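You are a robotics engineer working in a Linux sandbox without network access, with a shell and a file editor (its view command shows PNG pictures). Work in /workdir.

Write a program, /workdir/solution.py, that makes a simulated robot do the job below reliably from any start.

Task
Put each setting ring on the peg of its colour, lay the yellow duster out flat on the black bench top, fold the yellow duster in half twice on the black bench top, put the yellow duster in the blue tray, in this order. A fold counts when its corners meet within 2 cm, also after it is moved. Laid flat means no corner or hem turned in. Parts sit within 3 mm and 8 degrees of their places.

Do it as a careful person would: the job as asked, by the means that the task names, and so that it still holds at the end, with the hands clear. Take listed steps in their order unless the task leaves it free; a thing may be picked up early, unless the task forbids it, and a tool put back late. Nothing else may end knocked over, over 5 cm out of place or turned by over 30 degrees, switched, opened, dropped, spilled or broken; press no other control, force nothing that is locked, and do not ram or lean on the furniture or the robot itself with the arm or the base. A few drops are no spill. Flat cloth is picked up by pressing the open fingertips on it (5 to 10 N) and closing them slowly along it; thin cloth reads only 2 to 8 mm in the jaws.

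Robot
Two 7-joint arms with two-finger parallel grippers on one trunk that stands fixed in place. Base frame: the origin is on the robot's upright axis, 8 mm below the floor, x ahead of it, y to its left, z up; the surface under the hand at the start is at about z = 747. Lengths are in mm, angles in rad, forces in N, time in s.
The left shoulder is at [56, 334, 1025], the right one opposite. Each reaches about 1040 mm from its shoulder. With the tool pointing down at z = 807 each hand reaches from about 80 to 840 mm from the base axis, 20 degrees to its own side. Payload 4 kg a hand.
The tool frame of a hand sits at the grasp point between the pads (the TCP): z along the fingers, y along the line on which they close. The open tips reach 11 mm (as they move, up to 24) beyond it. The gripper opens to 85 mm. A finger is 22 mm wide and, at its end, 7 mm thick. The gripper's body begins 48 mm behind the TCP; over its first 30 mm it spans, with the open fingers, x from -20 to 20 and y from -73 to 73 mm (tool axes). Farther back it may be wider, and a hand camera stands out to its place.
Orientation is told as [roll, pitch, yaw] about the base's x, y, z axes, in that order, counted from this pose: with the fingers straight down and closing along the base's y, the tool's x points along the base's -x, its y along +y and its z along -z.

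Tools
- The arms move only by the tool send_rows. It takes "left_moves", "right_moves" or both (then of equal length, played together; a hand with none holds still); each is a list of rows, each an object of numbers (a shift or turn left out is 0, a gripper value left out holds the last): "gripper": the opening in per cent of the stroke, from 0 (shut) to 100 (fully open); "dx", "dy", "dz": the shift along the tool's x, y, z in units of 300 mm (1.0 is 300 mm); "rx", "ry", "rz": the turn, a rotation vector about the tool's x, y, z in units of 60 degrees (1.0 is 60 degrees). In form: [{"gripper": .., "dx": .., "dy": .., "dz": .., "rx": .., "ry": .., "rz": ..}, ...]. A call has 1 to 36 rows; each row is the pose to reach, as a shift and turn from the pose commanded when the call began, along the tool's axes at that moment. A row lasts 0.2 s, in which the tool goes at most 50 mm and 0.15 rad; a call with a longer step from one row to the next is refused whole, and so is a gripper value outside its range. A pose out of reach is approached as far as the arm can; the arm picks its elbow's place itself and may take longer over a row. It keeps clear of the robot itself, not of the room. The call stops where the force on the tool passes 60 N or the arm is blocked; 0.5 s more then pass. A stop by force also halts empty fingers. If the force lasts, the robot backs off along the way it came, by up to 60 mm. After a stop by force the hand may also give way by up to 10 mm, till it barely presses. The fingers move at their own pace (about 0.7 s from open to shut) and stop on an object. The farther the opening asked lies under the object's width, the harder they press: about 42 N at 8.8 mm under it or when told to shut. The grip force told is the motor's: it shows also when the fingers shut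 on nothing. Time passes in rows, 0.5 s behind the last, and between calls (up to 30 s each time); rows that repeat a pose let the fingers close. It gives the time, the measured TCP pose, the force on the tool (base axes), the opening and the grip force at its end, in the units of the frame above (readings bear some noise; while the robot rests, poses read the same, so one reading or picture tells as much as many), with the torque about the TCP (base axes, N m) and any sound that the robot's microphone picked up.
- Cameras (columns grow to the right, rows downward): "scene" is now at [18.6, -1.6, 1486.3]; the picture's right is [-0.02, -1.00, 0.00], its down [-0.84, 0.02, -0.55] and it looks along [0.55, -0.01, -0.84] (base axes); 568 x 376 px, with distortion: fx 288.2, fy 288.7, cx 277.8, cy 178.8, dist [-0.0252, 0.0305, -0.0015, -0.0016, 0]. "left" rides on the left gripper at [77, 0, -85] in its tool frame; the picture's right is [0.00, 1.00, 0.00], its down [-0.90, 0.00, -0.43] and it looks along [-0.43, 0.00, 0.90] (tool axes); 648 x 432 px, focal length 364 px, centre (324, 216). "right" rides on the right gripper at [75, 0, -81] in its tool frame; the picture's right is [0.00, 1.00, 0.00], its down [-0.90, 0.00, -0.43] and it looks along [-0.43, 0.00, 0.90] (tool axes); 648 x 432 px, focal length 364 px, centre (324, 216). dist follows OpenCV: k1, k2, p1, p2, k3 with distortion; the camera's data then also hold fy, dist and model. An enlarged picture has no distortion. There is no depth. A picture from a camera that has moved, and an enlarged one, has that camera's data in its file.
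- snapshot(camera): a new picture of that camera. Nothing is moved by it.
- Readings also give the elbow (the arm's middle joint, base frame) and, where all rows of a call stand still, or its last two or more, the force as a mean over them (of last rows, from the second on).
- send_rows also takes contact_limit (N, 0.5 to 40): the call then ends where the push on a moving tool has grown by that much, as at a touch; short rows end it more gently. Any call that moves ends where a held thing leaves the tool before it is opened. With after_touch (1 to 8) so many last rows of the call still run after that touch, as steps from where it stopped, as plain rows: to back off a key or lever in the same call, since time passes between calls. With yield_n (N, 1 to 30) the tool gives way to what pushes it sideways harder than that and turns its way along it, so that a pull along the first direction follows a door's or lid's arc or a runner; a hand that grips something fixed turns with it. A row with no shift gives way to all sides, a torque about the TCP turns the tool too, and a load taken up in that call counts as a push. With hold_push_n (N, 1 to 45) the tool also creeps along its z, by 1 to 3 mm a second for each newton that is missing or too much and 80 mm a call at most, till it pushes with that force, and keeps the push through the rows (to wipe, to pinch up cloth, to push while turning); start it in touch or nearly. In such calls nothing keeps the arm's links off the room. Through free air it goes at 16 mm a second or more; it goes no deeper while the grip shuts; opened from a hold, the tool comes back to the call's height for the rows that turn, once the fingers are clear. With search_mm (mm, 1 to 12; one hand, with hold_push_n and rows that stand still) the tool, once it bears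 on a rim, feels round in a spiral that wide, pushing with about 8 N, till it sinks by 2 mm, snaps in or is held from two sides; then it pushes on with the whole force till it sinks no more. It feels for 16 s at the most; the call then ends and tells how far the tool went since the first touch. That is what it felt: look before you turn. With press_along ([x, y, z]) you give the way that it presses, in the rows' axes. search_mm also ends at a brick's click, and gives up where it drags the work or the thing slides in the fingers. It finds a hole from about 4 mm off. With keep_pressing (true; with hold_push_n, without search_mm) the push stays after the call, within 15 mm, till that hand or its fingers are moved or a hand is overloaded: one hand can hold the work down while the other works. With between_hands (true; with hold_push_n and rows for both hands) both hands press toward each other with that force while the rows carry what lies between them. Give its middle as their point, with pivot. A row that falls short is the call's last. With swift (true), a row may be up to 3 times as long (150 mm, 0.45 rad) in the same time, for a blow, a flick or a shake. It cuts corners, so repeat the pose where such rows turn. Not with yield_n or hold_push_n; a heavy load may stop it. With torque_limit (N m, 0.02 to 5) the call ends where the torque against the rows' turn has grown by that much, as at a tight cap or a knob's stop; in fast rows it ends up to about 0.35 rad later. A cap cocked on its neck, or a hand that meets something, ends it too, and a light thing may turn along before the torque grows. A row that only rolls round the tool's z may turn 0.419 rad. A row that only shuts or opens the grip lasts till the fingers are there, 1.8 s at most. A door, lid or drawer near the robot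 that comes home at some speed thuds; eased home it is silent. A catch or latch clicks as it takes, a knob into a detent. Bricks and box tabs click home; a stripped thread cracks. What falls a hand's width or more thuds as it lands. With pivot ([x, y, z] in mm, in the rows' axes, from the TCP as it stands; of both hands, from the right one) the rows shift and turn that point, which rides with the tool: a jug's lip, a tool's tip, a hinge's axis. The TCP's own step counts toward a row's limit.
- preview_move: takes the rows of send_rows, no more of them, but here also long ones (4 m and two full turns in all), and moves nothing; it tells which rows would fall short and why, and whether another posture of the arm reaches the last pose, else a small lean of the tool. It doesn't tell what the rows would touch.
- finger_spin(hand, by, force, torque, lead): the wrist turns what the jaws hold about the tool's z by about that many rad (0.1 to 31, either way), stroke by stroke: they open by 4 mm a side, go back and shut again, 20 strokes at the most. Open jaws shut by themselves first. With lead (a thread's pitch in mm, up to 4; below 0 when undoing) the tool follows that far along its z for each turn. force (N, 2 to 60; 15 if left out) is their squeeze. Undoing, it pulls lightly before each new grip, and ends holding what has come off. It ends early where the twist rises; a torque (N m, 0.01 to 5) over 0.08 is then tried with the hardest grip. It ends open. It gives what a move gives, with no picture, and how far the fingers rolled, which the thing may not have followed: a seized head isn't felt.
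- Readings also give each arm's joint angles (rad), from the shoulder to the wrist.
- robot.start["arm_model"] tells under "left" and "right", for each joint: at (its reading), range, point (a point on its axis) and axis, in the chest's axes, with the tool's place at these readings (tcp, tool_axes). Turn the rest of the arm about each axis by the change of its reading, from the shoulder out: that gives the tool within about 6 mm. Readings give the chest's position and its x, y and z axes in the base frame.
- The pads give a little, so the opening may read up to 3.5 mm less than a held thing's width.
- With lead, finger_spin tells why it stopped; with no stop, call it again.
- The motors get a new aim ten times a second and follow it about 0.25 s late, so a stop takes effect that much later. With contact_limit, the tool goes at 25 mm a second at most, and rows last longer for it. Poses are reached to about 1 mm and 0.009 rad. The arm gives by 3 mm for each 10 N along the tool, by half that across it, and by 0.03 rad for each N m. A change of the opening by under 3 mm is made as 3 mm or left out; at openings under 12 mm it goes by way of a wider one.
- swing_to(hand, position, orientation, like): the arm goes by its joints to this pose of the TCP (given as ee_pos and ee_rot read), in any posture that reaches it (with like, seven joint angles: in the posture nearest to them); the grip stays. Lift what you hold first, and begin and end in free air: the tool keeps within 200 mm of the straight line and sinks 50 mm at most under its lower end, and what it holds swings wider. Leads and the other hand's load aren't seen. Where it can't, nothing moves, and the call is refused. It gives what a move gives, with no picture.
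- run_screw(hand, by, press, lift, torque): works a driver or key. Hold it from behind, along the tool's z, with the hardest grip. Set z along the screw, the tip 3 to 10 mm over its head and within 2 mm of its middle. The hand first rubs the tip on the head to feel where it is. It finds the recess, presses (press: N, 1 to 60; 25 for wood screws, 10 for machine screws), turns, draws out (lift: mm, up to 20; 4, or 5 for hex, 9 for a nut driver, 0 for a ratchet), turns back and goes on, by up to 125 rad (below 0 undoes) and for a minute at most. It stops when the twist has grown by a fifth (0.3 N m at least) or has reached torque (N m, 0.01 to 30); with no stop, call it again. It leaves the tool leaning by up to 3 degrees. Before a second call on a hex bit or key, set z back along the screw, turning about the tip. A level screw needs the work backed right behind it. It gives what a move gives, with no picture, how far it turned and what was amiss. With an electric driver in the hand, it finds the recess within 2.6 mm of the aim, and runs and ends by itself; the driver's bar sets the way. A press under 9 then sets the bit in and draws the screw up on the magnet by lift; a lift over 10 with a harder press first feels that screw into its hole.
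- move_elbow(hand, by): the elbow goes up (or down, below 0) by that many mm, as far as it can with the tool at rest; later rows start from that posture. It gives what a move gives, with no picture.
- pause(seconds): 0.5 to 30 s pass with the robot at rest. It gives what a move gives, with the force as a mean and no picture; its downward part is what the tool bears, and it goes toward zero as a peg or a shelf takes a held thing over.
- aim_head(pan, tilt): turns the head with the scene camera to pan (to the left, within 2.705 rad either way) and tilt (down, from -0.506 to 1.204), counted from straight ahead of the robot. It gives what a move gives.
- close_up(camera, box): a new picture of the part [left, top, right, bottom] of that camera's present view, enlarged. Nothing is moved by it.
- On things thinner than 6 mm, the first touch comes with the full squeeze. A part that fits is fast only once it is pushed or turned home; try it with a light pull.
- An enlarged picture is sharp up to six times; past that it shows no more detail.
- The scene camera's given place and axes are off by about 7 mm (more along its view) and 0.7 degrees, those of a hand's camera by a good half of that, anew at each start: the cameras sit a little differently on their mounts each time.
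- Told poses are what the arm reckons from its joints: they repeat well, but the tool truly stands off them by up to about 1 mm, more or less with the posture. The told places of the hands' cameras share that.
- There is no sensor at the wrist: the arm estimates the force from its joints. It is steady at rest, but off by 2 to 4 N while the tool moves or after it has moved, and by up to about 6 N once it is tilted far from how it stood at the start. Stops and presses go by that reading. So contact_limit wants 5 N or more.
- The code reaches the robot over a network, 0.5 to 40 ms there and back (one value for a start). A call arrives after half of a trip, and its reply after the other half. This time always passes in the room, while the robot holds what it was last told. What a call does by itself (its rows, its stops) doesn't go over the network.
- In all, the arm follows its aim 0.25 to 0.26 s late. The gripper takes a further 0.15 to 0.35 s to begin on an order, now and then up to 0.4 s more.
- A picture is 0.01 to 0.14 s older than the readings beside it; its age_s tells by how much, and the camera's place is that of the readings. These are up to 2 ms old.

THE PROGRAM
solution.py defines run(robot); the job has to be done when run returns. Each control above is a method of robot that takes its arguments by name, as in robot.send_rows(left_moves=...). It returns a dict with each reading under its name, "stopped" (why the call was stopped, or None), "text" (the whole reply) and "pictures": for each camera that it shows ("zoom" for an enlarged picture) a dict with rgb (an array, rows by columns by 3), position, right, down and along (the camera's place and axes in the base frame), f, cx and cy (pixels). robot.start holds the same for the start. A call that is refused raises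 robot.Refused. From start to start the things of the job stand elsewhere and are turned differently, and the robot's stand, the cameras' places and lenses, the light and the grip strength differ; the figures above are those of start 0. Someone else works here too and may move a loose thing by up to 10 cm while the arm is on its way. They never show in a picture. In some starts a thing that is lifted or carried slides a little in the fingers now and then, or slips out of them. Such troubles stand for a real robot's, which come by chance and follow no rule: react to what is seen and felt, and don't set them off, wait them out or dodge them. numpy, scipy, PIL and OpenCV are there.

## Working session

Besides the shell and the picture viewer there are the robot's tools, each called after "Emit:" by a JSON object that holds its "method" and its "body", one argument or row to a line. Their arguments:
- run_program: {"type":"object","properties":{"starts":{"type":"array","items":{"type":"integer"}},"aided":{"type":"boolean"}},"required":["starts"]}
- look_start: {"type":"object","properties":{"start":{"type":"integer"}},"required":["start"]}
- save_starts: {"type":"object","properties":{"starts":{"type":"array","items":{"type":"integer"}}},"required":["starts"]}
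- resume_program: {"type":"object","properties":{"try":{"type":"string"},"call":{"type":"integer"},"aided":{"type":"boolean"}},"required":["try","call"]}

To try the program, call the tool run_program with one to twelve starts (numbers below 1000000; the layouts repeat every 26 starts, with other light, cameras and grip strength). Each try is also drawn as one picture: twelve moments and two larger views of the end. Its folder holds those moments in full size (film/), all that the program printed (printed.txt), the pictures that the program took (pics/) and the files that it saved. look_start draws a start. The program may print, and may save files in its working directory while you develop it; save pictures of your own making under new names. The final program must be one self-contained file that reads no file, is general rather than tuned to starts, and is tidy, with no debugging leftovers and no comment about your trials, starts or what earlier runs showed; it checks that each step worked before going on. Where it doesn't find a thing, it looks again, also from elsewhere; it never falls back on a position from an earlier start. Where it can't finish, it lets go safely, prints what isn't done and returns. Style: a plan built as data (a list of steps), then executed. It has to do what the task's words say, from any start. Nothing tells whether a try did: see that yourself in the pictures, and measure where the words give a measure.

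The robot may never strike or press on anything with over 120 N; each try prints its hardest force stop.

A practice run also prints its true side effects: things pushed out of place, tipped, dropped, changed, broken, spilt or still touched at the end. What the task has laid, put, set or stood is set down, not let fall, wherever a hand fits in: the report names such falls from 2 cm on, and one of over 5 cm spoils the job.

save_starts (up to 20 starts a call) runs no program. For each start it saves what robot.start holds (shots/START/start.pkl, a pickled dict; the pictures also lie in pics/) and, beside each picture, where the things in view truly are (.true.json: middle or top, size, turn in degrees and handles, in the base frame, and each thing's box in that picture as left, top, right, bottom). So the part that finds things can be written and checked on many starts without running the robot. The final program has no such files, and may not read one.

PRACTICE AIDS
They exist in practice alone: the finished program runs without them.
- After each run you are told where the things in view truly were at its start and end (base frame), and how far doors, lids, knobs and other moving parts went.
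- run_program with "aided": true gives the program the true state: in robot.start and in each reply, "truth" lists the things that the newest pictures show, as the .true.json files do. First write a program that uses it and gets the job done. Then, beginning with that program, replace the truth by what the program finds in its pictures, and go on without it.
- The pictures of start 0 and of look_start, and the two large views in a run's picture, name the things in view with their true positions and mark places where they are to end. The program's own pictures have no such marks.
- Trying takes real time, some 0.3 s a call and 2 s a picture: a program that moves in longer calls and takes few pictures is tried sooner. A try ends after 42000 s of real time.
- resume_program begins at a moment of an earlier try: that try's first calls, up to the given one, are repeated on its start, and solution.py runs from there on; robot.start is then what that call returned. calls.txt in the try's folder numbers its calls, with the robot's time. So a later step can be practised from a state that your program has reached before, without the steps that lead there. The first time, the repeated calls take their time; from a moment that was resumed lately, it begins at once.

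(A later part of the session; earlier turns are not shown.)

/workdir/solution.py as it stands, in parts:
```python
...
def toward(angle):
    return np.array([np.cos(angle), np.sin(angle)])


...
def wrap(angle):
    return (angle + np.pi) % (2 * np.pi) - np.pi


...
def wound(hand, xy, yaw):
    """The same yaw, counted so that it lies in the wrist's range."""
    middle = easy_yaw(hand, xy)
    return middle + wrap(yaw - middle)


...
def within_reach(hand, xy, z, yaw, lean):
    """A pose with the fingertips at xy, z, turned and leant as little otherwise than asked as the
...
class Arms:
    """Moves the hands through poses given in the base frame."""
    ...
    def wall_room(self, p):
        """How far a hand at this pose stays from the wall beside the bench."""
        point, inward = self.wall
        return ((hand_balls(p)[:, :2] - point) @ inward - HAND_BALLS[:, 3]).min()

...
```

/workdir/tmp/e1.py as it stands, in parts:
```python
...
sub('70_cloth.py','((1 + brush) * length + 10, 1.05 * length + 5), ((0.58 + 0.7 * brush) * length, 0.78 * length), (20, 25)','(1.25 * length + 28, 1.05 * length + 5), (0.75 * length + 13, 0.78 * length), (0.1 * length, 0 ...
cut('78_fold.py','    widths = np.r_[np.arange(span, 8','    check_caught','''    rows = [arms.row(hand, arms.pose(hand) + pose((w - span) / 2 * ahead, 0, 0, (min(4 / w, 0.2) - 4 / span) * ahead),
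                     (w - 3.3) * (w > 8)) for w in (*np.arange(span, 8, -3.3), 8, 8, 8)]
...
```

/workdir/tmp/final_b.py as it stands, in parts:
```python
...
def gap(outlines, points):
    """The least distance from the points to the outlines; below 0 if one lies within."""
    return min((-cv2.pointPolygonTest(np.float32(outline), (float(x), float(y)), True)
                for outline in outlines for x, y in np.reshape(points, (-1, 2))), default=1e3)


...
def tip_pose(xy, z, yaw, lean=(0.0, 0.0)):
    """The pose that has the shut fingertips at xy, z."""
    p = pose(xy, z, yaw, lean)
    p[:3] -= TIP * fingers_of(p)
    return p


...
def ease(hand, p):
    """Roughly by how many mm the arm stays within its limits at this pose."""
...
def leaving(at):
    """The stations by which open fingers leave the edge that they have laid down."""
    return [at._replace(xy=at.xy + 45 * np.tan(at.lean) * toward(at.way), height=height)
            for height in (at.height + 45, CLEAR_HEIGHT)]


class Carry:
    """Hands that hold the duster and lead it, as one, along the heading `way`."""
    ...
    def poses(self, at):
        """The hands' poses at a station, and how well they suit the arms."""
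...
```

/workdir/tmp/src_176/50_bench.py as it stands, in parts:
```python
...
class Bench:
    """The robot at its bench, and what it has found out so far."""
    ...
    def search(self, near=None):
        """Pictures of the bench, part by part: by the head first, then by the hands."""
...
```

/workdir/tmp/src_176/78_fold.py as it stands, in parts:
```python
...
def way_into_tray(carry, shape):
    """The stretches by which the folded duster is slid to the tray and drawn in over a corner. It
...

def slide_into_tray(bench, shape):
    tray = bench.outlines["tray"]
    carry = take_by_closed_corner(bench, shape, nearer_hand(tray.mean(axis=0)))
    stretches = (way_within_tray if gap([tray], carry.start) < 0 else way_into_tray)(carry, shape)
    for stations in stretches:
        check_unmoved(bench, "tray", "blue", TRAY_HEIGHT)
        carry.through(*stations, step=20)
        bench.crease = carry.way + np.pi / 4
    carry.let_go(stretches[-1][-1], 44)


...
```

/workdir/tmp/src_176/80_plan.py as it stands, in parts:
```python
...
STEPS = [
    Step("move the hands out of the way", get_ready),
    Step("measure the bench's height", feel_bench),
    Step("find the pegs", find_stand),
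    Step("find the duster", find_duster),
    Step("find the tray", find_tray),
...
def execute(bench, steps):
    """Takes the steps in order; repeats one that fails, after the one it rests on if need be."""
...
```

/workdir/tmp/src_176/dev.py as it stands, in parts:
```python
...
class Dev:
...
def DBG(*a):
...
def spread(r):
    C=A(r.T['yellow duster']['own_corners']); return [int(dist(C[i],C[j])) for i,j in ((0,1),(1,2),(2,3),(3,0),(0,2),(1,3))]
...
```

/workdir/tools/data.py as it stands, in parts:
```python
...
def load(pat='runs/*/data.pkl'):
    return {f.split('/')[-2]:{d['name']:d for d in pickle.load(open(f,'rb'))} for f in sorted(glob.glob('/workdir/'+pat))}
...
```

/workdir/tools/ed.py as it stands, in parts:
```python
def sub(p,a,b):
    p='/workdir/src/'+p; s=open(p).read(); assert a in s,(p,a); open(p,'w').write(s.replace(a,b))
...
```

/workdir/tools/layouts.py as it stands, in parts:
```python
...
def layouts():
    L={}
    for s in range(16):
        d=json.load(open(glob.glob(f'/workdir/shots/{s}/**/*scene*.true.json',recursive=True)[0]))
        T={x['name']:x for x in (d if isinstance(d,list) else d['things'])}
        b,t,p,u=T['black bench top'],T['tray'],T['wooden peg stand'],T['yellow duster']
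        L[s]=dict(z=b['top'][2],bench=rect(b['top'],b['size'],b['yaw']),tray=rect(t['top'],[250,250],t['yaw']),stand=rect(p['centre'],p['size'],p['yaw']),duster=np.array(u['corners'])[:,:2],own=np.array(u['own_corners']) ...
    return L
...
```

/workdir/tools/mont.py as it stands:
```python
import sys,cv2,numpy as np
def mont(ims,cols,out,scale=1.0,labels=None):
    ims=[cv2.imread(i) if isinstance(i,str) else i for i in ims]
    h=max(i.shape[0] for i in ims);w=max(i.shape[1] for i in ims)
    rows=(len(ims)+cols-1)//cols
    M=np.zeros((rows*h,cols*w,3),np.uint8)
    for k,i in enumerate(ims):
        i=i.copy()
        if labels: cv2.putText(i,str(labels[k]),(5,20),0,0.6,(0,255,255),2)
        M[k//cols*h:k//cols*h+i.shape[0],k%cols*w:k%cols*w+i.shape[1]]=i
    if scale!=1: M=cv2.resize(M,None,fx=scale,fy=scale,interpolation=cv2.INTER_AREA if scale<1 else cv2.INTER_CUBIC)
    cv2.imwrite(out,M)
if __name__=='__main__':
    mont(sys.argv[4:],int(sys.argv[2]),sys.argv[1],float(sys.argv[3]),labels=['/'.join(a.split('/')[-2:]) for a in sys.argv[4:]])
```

View /workdir/tmp/a.png

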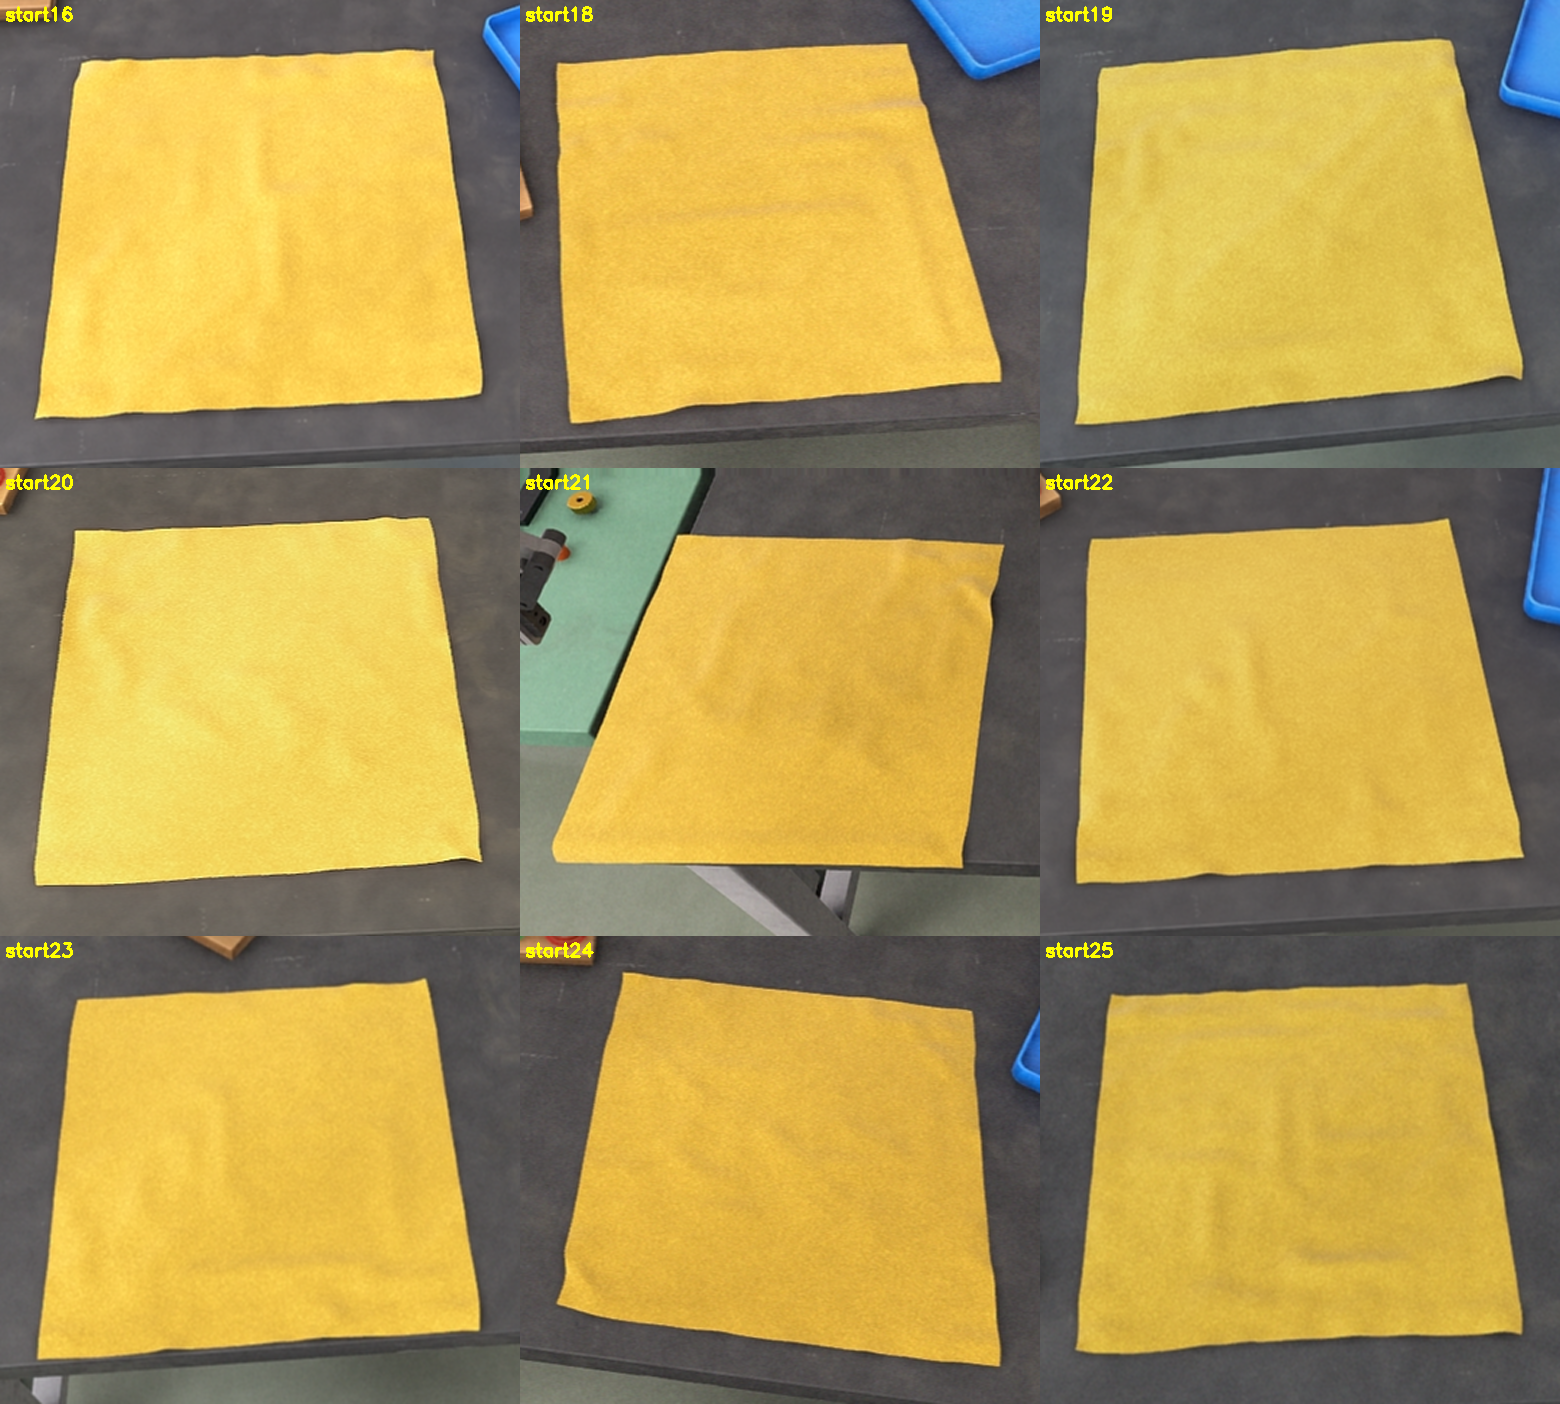

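View /workdir/tmp/b.png

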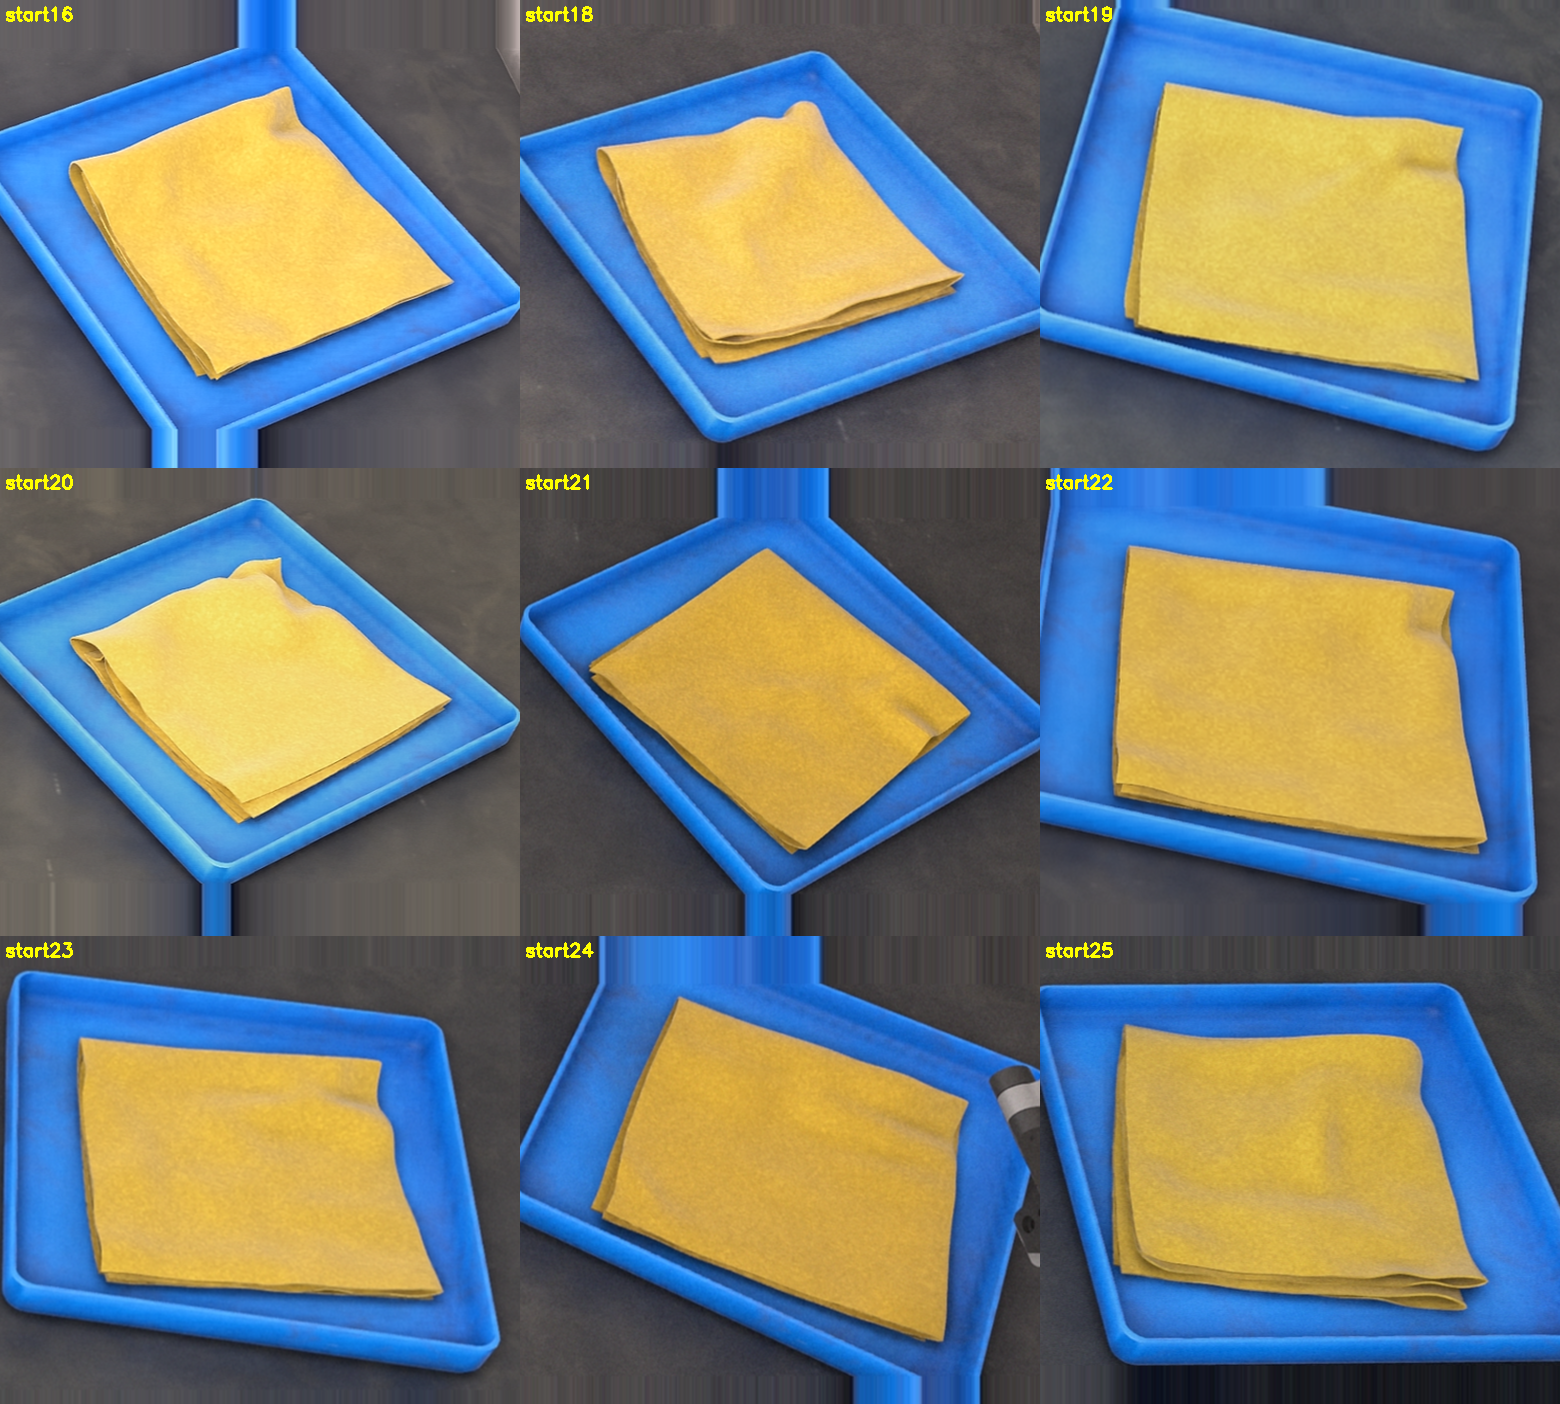

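```bash
cd /workdir; python3 - <<'E'
import numpy as np
R={16:((712,391,756),93,[(717,306,762),(715,356,762),(711,411,762),(708,471,762)]),
17:((603,454,756),-84,[(595,539,762),(600,489,762),(605,434,762),(611,374,762)]),
18:((506,169,751),-160,[(586,198,757),(539,181,757),(487,162,757),(431,142,757)]),
19:((733,402,752),170,[(817,388,758),(768,396,758),(713,406,758),(654,416,758)]),
20:((756,334,755),171,[(840,321,761),(791,329,761),(736,337,761),(677,347,761)]),
21:((755,87,766),-171,[(839,100,772),(789,93,772),(735,84,772),(676,75,772)]),
22:((779,282,761),-142,[(846,334,767),(807,303,767),(763,270,767),(716,233,767)]),
23:((732,167,757),56,[(684,97,763),(713,137,763),(743,183,763),(776,233,763)]),
24:((678,202,766),-92,[(681,287,772),(679,237,772),(678,182,772),(676,122,772)]),
25:((388,303,760),24,[(309,269,766),(356,288,766),(406,311,766),(460,335,766)])}
for s,(m,a,r) in R.items():
    a=np.radians(a); u=np.array([np.cos(a),np.sin(a),0])
    print(s,[round(float(np.linalg.norm(np.array(p)-(np.array(m)+o*u+[0,0,6]))),1) for p,o in zip(r,(-85,-35,20,80))])
E
python3 - <<'E'
import glob,re,json,cv2,numpy as np
def num(f): return int(re.search(r'/(\d+)_\w+\.png',f).group(1))
last=None
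for f in sorted(glob.glob('/workdir/runs/176_start17/pics/*scene.png'),key=num)[1:]:
    im=cv2.imread(f); h=cv2.cvtColor(im,cv2.COLOR_BGR2HSV); m=((h[...,0]>100)&(h[...,0]<120)&(h[...,1]>150)).astype(np.uint8); m[:,:280]=0
    ys,xs=np.nonzero(m)
    if len(xs)<500: continue
    b=(int(xs.max()),int(ys.min()),int(ys.max()))
    if last is None or np.abs(np.subtract(b,last)).max()>1: print(num(f),b,len(xs)); last=b
E
```

```text
16 [0.6, 1.2, 0.1, 0.2]
17 [1.0, 0.7, 0.1, 0.6]
18 [0.1, 0.1, 0.3, 0.4]
19 [0.8, 0.5, 0.6, 0.2]
20 [0.3, 0.6, 0.3, 0.5]
21 [0.3, 0.8, 0.3, 0.5]
22 [0.3, 0.7, 0.4, 0.3]
23 [0.7, 1.1, 0.6, 0.8]
24 [0.1, 0.2, 0.7, 0.8]
25 [1.5, 0.8, 0.3, 1.2]
6 (407, 143, 221) 4407
131 (457, 143, 221) 4408
152 (406, 143, 222) 4397
324 (460, 143, 222) 4409
360 (411, 141, 220) 2319
374 (457, 142, 221) 2322
401 (410, 142, 221) 4344
524 (456, 142, 221) 4351
533 (410, 141, 221) 4348
657 (460, 142, 221) 4342
675 (458, 142, 221) 4346
677 (460, 142, 221) 4347
689 (410, 141, 221) 4340
712 (459, 142, 221) 4339
739 (410, 141, 221) 4353
760 (457, 142, 221) 4350
774 (410, 141, 221) 4347
783 (460, 142, 221) 4344
795 (410, 142, 221) 4349
813 (459, 142, 221) 4349
822 (409, 142, 221) 4348
836 (478, 142, 221) 4343
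838 (410, 141, 221) 4340
1067 (458, 142, 221) 4345
1081 (410, 141, 221) 4340
1116 (457, 141, 221) 4349
1118 (410, 141, 221) 4346
1153 (456, 142, 221) 4338
1155 (410, 142, 221) 4344
1687 (459, 142, 221) 4350
1689 (410, 142, 221) 4343
1723 (459, 142, 221) 4349
1730 (410, 141, 221) 4337
1774 (457, 142, 222) 4380
1798 (413, 140, 218) 2145
1811 (411, 136, 212) 2125
1961 (459, 136, 213) 4121
1973 (411, 136, 213) 4123
1995 (484, 136, 213) 4122
1997 (411, 136, 212) 4115
2019 (458, 136, 212) 4119
2046 (411, 137, 213) 4126
2236 (458, 137, 213) 4117
2238 (411, 136, 213) 4133
2429 (458, 136, 212) 4125
2445 (411, 137, 212) 4121
2457 (457, 136, 212) 4121
2473 (412, 136, 212) 4125
2579 (456, 136, 213) 4120
2594 (411, 136, 213) 4115
```

```bash
cd /workdir; sed -n 1,108p src/20_arms.py; sed -n 140,215p src/20_arms.py
```

```text
# ---------------------------------------------------------------------------------------------
# Moving the arms
# ---------------------------------------------------------------------------------------------

def pose(xy, z, yaw, lean=(0.0, 0.0)):
    """A tool pose as six numbers. The yaw is not wrapped, so that it tells the wrist's winding;
    lean is the way (base x, y) in which the hand's body tips from the vertical, in rad."""
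    return np.array([xy[0], xy[1], z, yaw, lean[0], lean[1]], float)


def axes_of(p):
    tip_over = Rotation.from_rotvec([-p[5], p[4], 0.0])
    return (tip_over * Rotation.from_euler("z", p[3])).as_matrix() @ FINGERS_DOWN


def fingers_of(p):
    """The way in which the fingers point."""
    lean = np.hypot(p[4], p[5])
    return -np.array([*(p[4:] * np.sinc(lean / np.pi)), np.cos(lean)])


def tip_of(p):
    return p[:3] + TIP * fingers_of(p)


def tip_pose(xy, z, yaw, lean=(0.0, 0.0)):
    """The pose that has the shut fingertips at xy, z."""
    p = pose(xy, z, yaw, lean)
    p[:3] -= TIP * fingers_of(p)
    return p


def shifted(p, dxy=(0.0, 0.0), dz=0.0):
    return p + np.array([dxy[0], dxy[1], dz, 0.0, 0.0, 0.0])


def nearer_hand(xy):
    return min(HANDS, key=lambda hand: dist(SHOULDER[hand], xy))


def easy_yaw(hand, xy):
    """The yaw at which the wrist is in the middle of its range."""
    return np.pi + heading(np.asarray(xy)[:2] - SHOULDER[hand])


def wound(hand, xy, yaw):
    """The same yaw, counted so that it lies in the wrist's range."""
    middle = easy_yaw(hand, xy)
    return middle + wrap(yaw - middle)


def posture(hand, p):
    """Where the shoulder, the raised elbow and the wrist are at this pose."""
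    shoulder = np.array([*SHOULDER[hand], SHOULDER_HEIGHT])
    wrist = p[:3] - HAND_LENGTH * fingers_of(p)
    reach, line = dist(wrist, shoulder), unit(wrist - shoulder)
    along = np.clip((FOREARM ** 2 + reach ** 2 - UPPER_ARM ** 2) / (2 * FOREARM * reach), -1, 1)
    forearm = along * line - np.sqrt(1 - along ** 2) * unit(UP - line[2] * line)
    return shoulder, wrist - FOREARM * forearm, wrist


def ease(hand, p):
    """Roughly by how many mm the arm stays within its limits at this pose."""
    shoulder, elbow, wrist = posture(hand, p)
    reach = dist(wrist, shoulder)
    bend = np.arccos(np.clip(unit(wrist - elbow) @ unit(p[:3] - wrist), -1, 1))
    twist = abs(p[3] - easy_yaw(hand, wrist))
    return min(reach - 230, 728 - reach, 300 * (1.98 - bend), 150 * (2.95 - twist),
               ELBOW_ROOM - abs(elbow[1]), REACH_ACROSS + p[1] * np.sign(shoulder[1]))


def hand_balls(p):
    return p[:3] + HAND_BALLS[:, :3] @ axes_of(p).T


def apart(poses):
    """Roughly how many mm of room two arms leave each other at these poses."""
    if len(poses) < 2:
        return np.inf

    def balls(hand):
        p = poses[hand]
        shoulder, elbow, wrist = posture(hand, p)
        on_arm = [*np.linspace(wrist, elbow, 5), *np.linspace(elbow, shoulder, 5)[1:]]
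        return np.array([*hand_balls(p), *on_arm]), np.r_[HAND_BALLS[:, 3], ARM_RADII]

    (left, sizes), (right, _) = balls("left"), balls("right")
    return (np.linalg.norm(left[:, None] - right, axis=2) - sizes[:, None] - sizes).min()


def comfort(margin):
    """A score for a margin in mm: 0 where it is ample, falling steeply as it runs out."""
    return np.minimum(margin - 30, 0) + 5 * np.minimum(margin - 10, 0)


def within_reach(hand, xy, z, yaw, lean):
    """A pose with the fingertips at xy, z, turned and leant as little otherwise than asked as the
    arm needs. Returns its score and the pose."""
    easy, choices = easy_yaw(hand, xy), []
    turned = np.clip(yaw, easy - 2.7, easy + 2.7)
    for extra in (0, 0.15, -0.15, 0.3, -0.3, 0.45, 0.6, 0.75, 0.9, 1.05):
        p = tip_pose(xy, z, turned, lean + extra * unit(SHOULDER[hand] - xy))
        score = comfort(ease(hand, p))
        choices.append((score - 40 * abs(extra) - 60 * abs(turned - yaw), p))
        if score == 0:
            break
    return max(choices, key=lambda choice: choice[0])
    def squeezes(self, hand):
        return self.state[hand + "_finger_force"] > 8

    def holds(self, hand):
        return self.width(hand) >= EMPTY and (self.width(hand) < 11 or self.squeezes(hand))

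    def pose(self, hand):
        place, axes = self.position(hand), self.axes(hand)
        back = -axes[:, 2]
        lean = unit(back[:2]) * np.arccos(np.clip(back[2], -1, 1))
        upright = Rotation.from_rotvec([lean[1], -lean[0], 0.0]).as_matrix() @ axes
        roll = self.state[hand + "_joint angles"][6]
        rough = easy_yaw(hand, place) + (roll if hand == "right" else -roll)
        return pose(place, place[2], rough + wrap(heading(-upright[:, 0]) - rough), lean)

    def row(self, hand, target, opening):
        axes = self.axes(hand)
        shift = axes.T @ (target[:3] - self.position(hand)) / 300
        turn = Rotation.from_matrix(axes.T @ axes_of(target)).as_rotvec() / (np.pi / 3)
        row = dict(zip(("dx", "dy", "dz", "rx", "ry", "rz"), map(float, [*shift, *turn])))
        if opening is not None:
            row["gripper"] = float(np.clip(100 * opening / STROKE, 0, 100))
        return row

    def raise_elbow(self, hand, sides=(-1, 1)):
        """Raises an elbow that has swung down to one of these sides (1 is the left)."""
        swing = self.state[hand + "_elbow"][1] - posture(hand, self.pose(hand))[1][1]
        if abs(swing) > 45 and np.sign(swing) in sides:
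            with contextlib.suppress(Setback):
                self.call("move_elbow", hand=hand, by=250)

    def follow(self, ways, step=42.0, turn=0.14, opening=None, slack=18, **options):
        """Takes each hand in `ways` along its list of poses, in step with the other.
        Returns why the motion was stopped, or None."""
        hands = list(ways)
        for hand in hands:
            if max(abs(p[1] - self.position(hand)[1]) for p in ways[hand]) > 60:
                self.raise_elbow(hand, [np.sign(SHOULDER[hand][1])])
        knots = np.array([[self.pose(h), *ways[h]] for h in hands]).transpose(1, 0, 2)
        least_room = [min(self.wall_room(here) - 3, 0) for here in knots[0]]
        if any(self.wall_room(p) < least for knot in knots for p, least in zip(knot, least_room)):
            raise Setback("the hand would come too near to the wall")
        track = []
        for a, b in zip(knots, knots[1:]):
            rows = max(np.linalg.norm((b - a)[:, :3], axis=1).max() / step,
                       np.linalg.norm((b - a)[:, 3:], axis=1).max() / turn, 1)
            track.extend(np.linspace(a, b, int(np.ceil(rows)) + 1)[1:])
        for first in range(0, len(track), 36):
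            part = track[first:first + 36]
            moves = {h + "_moves": [self.row(h, p[i], opening) for p in part]
                     for i, h in enumerate(hands)}
            stopped = self.call("send_rows", **moves, **options)["stopped"]
            if stopped and "contact_limit" in options:
                return stopped
            if stopped:
                raise Setback(stopped)
            for i, h in enumerate(hands):
                miss = self.pose(h) - part[-1][i]
                if max(np.linalg.norm(miss[:3]), 180 * np.linalg.norm(miss[3:])) > slack:
                    raise Setback(f"the {h} hand fell short of its pose")
            if first + 36 < len(track):
                rest = {h: [p[i] for p in track[first + 36:]] for i, h in enumerate(hands)}
                return self.follow(rest, step * 1.01, turn * 1.01, opening, slack, **options)
        return None

    def move(self, hand, *poses, **options):
        return self.follow({hand: poses}, **options)

    def settle(self, targets, within=0.4):
        """Corrects the small errors that a move leaves."""
        for _ in range(3):
            off = {h: [p] for h, p in targets.items() if dist(self.position(h), p[:3]) > within}
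            if not off:
                return
            self.follow(off)
```

```bash
cd /workdir; export PYTHONPATH=$PYTHONPATH:tools; F=$(ls runs/176_start17/pics/*.png | awk -F/ '{split($4,a,"_"); if (a[1]+0>=1774 && a[1]+0<=1845 && $4 ~ /zoom/) print a[1], $0}' | sort -n | cut -d' ' -f2); echo $F | wc -w; python3 tools/mont.py tmp/a.png 5 0.5 $F
```

```text
17
```

View /workdir/tmp/a.png

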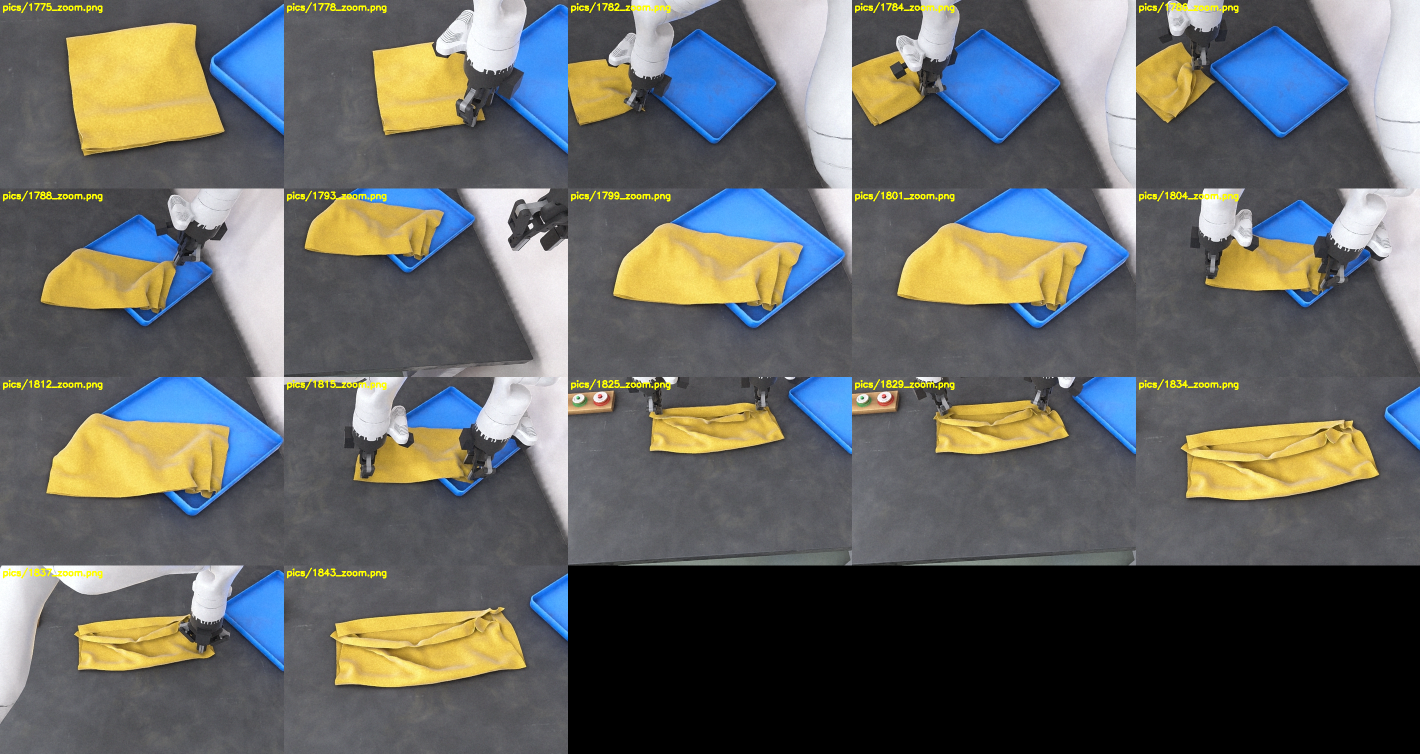

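```bash
cd /workdir; grep -n 'HAND_BALLS =' -A3 solution.py; ls shots | sort -n | tr '\n' ' '; python3 - <<'E'
import glob,json,numpy as np
import solution as S
L={16:((673,50),-87,(602,-308),-69),17:((621,100),-87,(578,-297),-57),18:((653,-48),-86,(729,-386),-67),19:((664,61),-85,(637,-302),-108),
20:((655,-54),-88,(771,-342),-60),21:((683,-105),-92,(568,-379),-60),22:((714,-96),-87,(657,-405),-106),23:((686,-157),-86,(698,-421),-101),24:((647,-141),-97,(551,-480),-121),25:((638,-89),-87,(631,-445),-89)}
import re
for f in glob.glob('shots/*/pics/*.true.json'):
    s=int(f.split('/')[1])%26
    if s in L: continue
    T=json.load(open(f)); T=T if isinstance(T,list) else T.get('things',T)
    d={t['name']:t for t in T}
    if 'black bench top' in d and 'tray' in d:
        k=[k for k in d['tray'] if 'turn' in k][0]
        L[s]=(d['black bench top']['top'][:2],d['black bench top'][k],d['tray']['top'][:2],d['tray'][k])
class R: start={}
for s in sorted(L):
    b,ba,t,ta=L[s]; out=S.toward(np.radians(ba)); arms=S.Arms(R); arms.wall=(np.array(b)+625*out,-out); t=np.array(t,float)
    res=[]
    for k in range(4):
        way=S.wrap(np.radians(ta+45+90*k))
        if not -2.1<way<0.1: continue
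        end=t+101*S.toward(way)
        r=[]
        for flip in (0,np.pi):
            p=S.within_reach('right',end,775,S.wound('right',end,way+flip),np.zeros(2))[1]; r.append(round(arms.wall_room(p)))
        res.append((round(np.degrees(way)),r))
    print(s,res)
E
```

```text
32:HAND_BALLS = np.array([[0, 50, -60, 24], [0, -50, -60, 24], [0, 0, -105, 51], [0, 0, -160, 51],
33-                       [0, 0, -220, 52], [80, 35, -100, 28], [80, -35, -100, 28]], float)
34-ARM_RADII = (54, 58, 64, 70, 76, 76, 76, 80, 95)
35-
0 1 2 3 4 5 6 7 8 9 10 11 12 13 14 15 Traceback (most recent call last):
  File "<stdin>", line 12, in <module>
IndexError: list index out of range
```

```bash
cd /workdir; cat tools/layouts.py | head -20; f=$(ls shots/0/pics/*scene.true.json); python3 -c "
import json,sys
T=json.load(open('$f'))
T=T if isinstance(T,list) else T['things']
for t in T:
    if 'tray' in t['name'] or 'bench' in t['name']: print(t)"
```

```text
import json,glob,numpy as np,cv2
def rect(c,s,yaw):
    a=np.radians(yaw); u=np.array([np.cos(a),np.sin(a)]); v=np.array([-u[1],u[0]])
    return np.array([np.array(c[:2])+i*s[0]/2*u+j*s[1]/2*v for i,j in((1,1),(-1,1),(-1,-1),(1,-1))])
def layouts():
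    L={}
    for s in range(16):
        d=json.load(open(glob.glob(f'/workdir/shots/{s}/**/*scene*.true.json',recursive=True)[0]))
        T={x['name']:x for x in (d if isinstance(d,list) else d['things'])}
        b,t,p,u=T['black bench top'],T['tray'],T['wooden peg stand'],T['yellow duster']
        L[s]=dict(z=b['top'][2],bench=rect(b['top'],b['size'],b['yaw']),tray=rect(t['top'],[250,250],t['yaw']),stand=rect(p['centre'],p['size'],p['yaw']),duster=np.array(u['corners'])[:,:2],own=np.array(u['own_corners']),T=T)
    return L
def draw(l,extra=(),name=''):
    im=np.full((260,380,3),255,np.uint8); f=lambda p:np.int32(np.c_[190-np.array(p)[:,1]/4,290-np.array(p)[:,0]/4])
    for k,c in(('bench',(90,90,90)),('tray',(255,100,0)),('stand',(40,120,200)),('duster',(0,220,220))): cv2.fillPoly(im,[f(l[k])],c)
    for e,c in extra: cv2.polylines(im,[f(e)],True,c,1)
    for x in range(200,1100,100):
        for y in range(-600,700,100): cv2.circle(im,tuple(f([[x,y]])[0]),2 if (x,y)==(500,0) else 0,(0,255,0),-1)
    cv2.putText(im,str(name),(3,18),0,0.6,(0,0,255),2); return im
if __name__=='__main__':
{'name': 'black bench top', 'top': [636.0, -14.0, 747.0], 'size': [1190.0, 840.0], 'yaw': -86.0}
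{'name': 'tray', 'top': [559.0, -272.0, 751.0], 'size': [244.0, 244.0], 'yaw': -99.0}
{'name': 'blue tray', 'centre': [559.0, -272.0, 760.0], 'size': [250.0, 250.0, 25.0], 'yaw': -99.0, 'tilt': 0, 'foot_top_z': [747.0, 772.0], 'box': [313, 131, 399, 207]}
```

```bash
cd /workdir; export PYTHONPATH=$PYTHONPATH:tools:.; cat > tools/wall.py <<'E'
import numpy as np, solution as S
from layouts import layouts
L={16:((673,50),-87,(602,-308),-69),17:((621,100),-87,(578,-297),-57),18:((653,-48),-86,(729,-386),-67),19:((664,61),-85,(637,-302),-108),
20:((655,-54),-88,(771,-342),-60),21:((683,-105),-92,(568,-379),-60),22:((714,-96),-87,(657,-405),-106),23:((686,-157),-86,(698,-421),-101),24:((647,-141),-97,(551,-480),-121),25:((638,-89),-87,(631,-445),-89)}
for s,l in layouts().items():
    b,t=l['T']['black bench top'],l['T']['tray']; L[s]=(b['top'][:2],b['yaw'],t['top'][:2],t['yaw'])
class R: start={}
for s in sorted(L):
    b,ba,t,ta=L[s]; out=S.toward(np.radians(ba)); arms=S.Arms(R); arms.wall=(np.array(b)+625*out,-out); t=np.array(t,float)
    res=[]
    for k in range(4):
        way=S.wrap(np.radians(ta+45+90*k))
        if not -2.1<way<0.1: continue
        end=t+101*S.toward(way)
        res.append((round(np.degrees(way)),[round(arms.wall_room(S.within_reach('right',end,775,S.wound('right',end,way+flip),np.zeros(2))[1])) for flip in (0,np.pi)]))
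    print(s,res)
E
python3 tools/wall.py
```

```text
0 [(-54, [235, 173])]
1 [(-77, [130, 67])]
2 [(-40, [243, 194])]
3 [(-46, [188, 139])]
4 [(-41, [227, 175])]
5 [(-78, [122, 62])]
6 [(-49, [106, 54])]
7 [(-62, [119, 56])]
8 [(-82, [179, 117])]
9 [(-12, [218, 202]), (-102, [157, 95])]
10 [(-51, [176, 124])]
11 [(-55, [259, 204])]
12 [(-40, [124, 78])]
13 [(-51, [238, 186])]
14 [(-36, [168, 127])]
15 [(-43, [181, 140])]
16 [(-24, [158, 130]), (-114, [129, 66])]
17 [(-12, [136, 122]), (-102, [81, 19])]
18 [(-22, [179, 151]), (-112, [140, 76])]
19 [(-63, [120, 57])]
20 [(-15, [239, 224]), (-105, [185, 122])]
21 [(-15, [257, 244]), (-105, [197, 135])]
22 [(-61, [177, 113])]
23 [(-56, [228, 164])]
24 [(-76, [131, 67])]
25 [(-44, [138, 86])]
```

```bash
cd /workdir; export PYTHONPATH=$PYTHONPATH:tools:.; python3 - <<'E'
from ed import *
sub('78_fold.py','''def slide_into_tray(bench, shape):''','''def clear_of_wall(carry, at):
    """The same station, with the hand leant back as far as the wall makes it necessary."""
    while at.lean > -0.65 and min(map(carry.arms.wall_room, carry.poses(at)[0].values())) < 12:
        at = at._replace(lean=at.lean - 0.1)
    DBG('  lean', at.lean, *map(carry.arms.wall_room, carry.poses(at)[0].values()))
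    return at


def slide_into_tray(bench, shape):''')
sub('78_fold.py','''    stretches = (way_within_tray if gap([tray], carry.start) < 0 else way_into_tray)(carry, shape)
''','''    way = way_within_tray if gap([tray], carry.start) < 0 else way_into_tray
    stretches = [[clear_of_wall(carry, at) for at in stations] for stations in way(carry, shape)]
''')
E
tools/final.sh; awk 'length>110' solution.py; cp solution.py tmp/final_c.py; diff tmp/final_b.py tmp/final_c.py; cat tools/exp.sh; sed -n 60,100p src/dev.py; python3 - <<'E'
import numpy as np, solution as S, types
class R: start={}
arms=S.Arms(R); out=S.toward(np.radians(-87)); arms.wall=(np.array([621,100])+600*out,-out)
arms.pose=lambda h:S.tip_pose(np.array([520,-20.]),740,np.radians(135))
b=types.SimpleNamespace(arms=arms,z=737.0,outlines={'tray':np.array([np.array([578,-297])+177*S.toward(np.radians(-12+90*k)) for k in range(4)])})
c=S.Carry(b,['right'],np.radians(-45)); shape=types.SimpleNamespace(middle=np.array([445,55.]))
for st in S.way_into_tray(c,shape):
    for at in st:
        n=S.clear_of_wall(c,at); p=c.poses(n)[0]['right']; print(np.round(at.xy),round(np.degrees(at.way)),round(n.lean,2),round(arms.wall_room(p)),round(S.ease('right',p)),np.round(p[4:],2))
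for at in S.leaving(n): p=c.poses(at)[0]['right']; print(round(arms.wall_room(p)),round(S.ease('right',p)))
E
```

```text
 2005 11247 93845 solution.py
1903a1904,1910
> def clear_of_wall(carry, at):
>     """The same station, with the hand leant back as far as the wall makes it necessary."""
>     while at.lean > -0.65 and min(map(carry.arms.wall_room, carry.poses(at)[0].values())) < 12:
>         at = at._replace(lean=at.lean - 0.1)
>     return at
> 
> 
1907c1914,1915
<     stretches = (way_within_tray if gap([tray], carry.start) < 0 else way_into_tray)(carry, shape)
---
>     way = way_within_tray if gap([tray], carry.start) < 0 else way_into_tray
>     stretches = [[clear_of_wall(carry, at) for at in stations] for stations in way(carry, shape)]
#!/bin/bash
# solution.py = library + harness + experiment (stdin, or the last one with "again")
cd /workdir; [ "$1" = again ] || cat > tmp/exp.py
rm -f /tmp/variant_*; cat src/[0-8]*.py src/dev.py tmp/exp.py > solution.py; python3 tools/lint.py
    np.set_printoptions(precision=1,suppress=True,linewidth=200,legacy='1.25')
    f=lambda x: round(float(x),2) if isinstance(x,(float,np.floating)) else tuple(map(f,x)) if isinstance(x,tuple) else x
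    t=' '.join(str(f(x)) for x in a).replace('array(','').replace('])',']')
    print(f'#{DEV.n}',t,file=DEV.log,flush=True)
def spread(r):
    C=A(r.T['yellow duster']['own_corners']); return [int(dist(C[i],C[j])) for i,j in ((0,1),(1,2),(2,3),(3,0),(0,2),(1,3))]
def SHOW(x):
    r=DEV
    if isinstance(x,View): cv2.imwrite(f'w{r.n:03d}.png',np.uint8(np.clip(x.rgb,0,255))[:,:,::-1]); return
    v=x.plan.view; im=np.uint8(np.clip(v.rgb,0,255))[:,:,::-1].copy(); z=x.plan.z
    for u in v.pixels(x.outline[::4],z): cv2.circle(im,tuple(np.round(u).astype(int)),0,(255,0,255),1)
    for u in v.pixels(x.corners,z): cv2.circle(im,tuple(np.round(u).astype(int)),6,(0,255,0),1)
    d=r.T.get('yellow duster')
    if d:
        for i,c in enumerate(d['own_corners']):
            u=v.pixels(c[:2],c[2]).astype(int); cv2.circle(im,tuple(u),2,(0,0,255),-1); cv2.putText(im,str(i),tuple(u+6),0,0.5,(255,255,255),1)
        cv2.putText(im,f"{d['lies_open']} {spread(r)}",(65,im.shape[0]-8),0,0.7,(255,255,255),1); DBG('TRUE',d['lies_open'],spread(r),A(d['own_corners']).astype(int).tolist())
    cv2.imwrite(f'v{r.n:03d}.png',im)
    r.shapes.append(dict(n=r.n,rgb=np.uint8(np.clip(v.rgb,0,255)),place=v.place,axes=v.axes,lens=v.lens,z=z,outline=x.outline,truth=d)); pickle.dump(r.shapes,open('shapes.pkl','wb'))

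KEEP=('z','front','outlines','pegs','ring_hand','head','duster_side','crease','edges','radii','seated')
def save_state(r,b):
    import base64
    d={k:getattr(b,k) for k in KEEP if hasattr(b,k)}; d['pegs']={c:tuple(p) for c,p in b.pegs.items()}; d['errors']=b.eyes.errors
    open(f'state{r.n:03d}.txt','w').write(base64.b64encode(pickle.dumps(d)).decode())
def load_state(r,text):
    import base64
    d=pickle.loads(base64.b64decode(text)); r.start=dict(r.start,pictures={}); b=Bench(r)
    for c,e in d.pop('errors').items(): b.eyes.errors[c][:]=e
    d['pegs']={c:Round(*p) for c,p in d['pegs'].items()}; b.__dict__.update(d); p,n=b.edges[-1]; b.arms.wall=p-30*n,n
    for c in ('scene',*HANDS): b.eyes.whole(c)
    return b
def layers(r,way):
    C=A(r.T['yellow duster']['own_corners']); D=C-C.mean(0); return np.round(np.c_[D[:,:2]@toward(way),D[:,:2]@left_of(toward(way)),D[:,2]]).astype(int).tolist()
def snap(b,cam,name=''):
    v=b.eyes.whole(cam); cv2.imwrite(f'w{DEV.n:03d}{name}.png',np.uint8(np.clip(v.rgb,0,255))[:,:,::-1])
def side_cam(b,hand,xy,frm,d=200):
    # a low sideways look with a hand camera from heading frm
    seat,sight=b.eyes.seat(hand); p=pose(xy,b.z,wound(hand,xy,frm+np.pi),0.75*toward(frm)); p[:3]-=axes_of(p)@(seat+d*sight); p[2]=max(p[2],b.level(25)); b.go({hand:p},opening=85); b.eyes.whole(hand)
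def zoom(b,cam,xy,half,h=10): SHOW(b.eyes.close(cam,xy,b.z+h,half))
def variant():
[530. -26.] -45 0 368 165 [0. 0.]
[572. -48.] -73 0 340 141 [0. 0.]
[625. -77.] -87 0 315 106 [0. 0.]
[ 618. -111.] -92 0 278 122 [ 0. -0.]
[ 607. -160.] -96 0 228 146 [ 0. -0.]
[ 573. -363.] -102 0 26 162 [0. 0.]
[ 566. -397.] -102 -0.2 18 176 [0.04 0.2 ]
[ 566. -397.] -102 -0.2 18 176 [0.04 0.2 ]
27 173
27 173
```

```bash
cd /workdir; tools/exp.sh <<'X'
MOST=240
def run(robot):
    r=Dev(robot,False); b=Bench(r)
    execute(b,[s for s in STEPS if 'ring on' not in s.aim and 'still on' not in s.aim])
    print(spread(r)); raise SystemExit('practice build')
X
```

```text
(no output)
```

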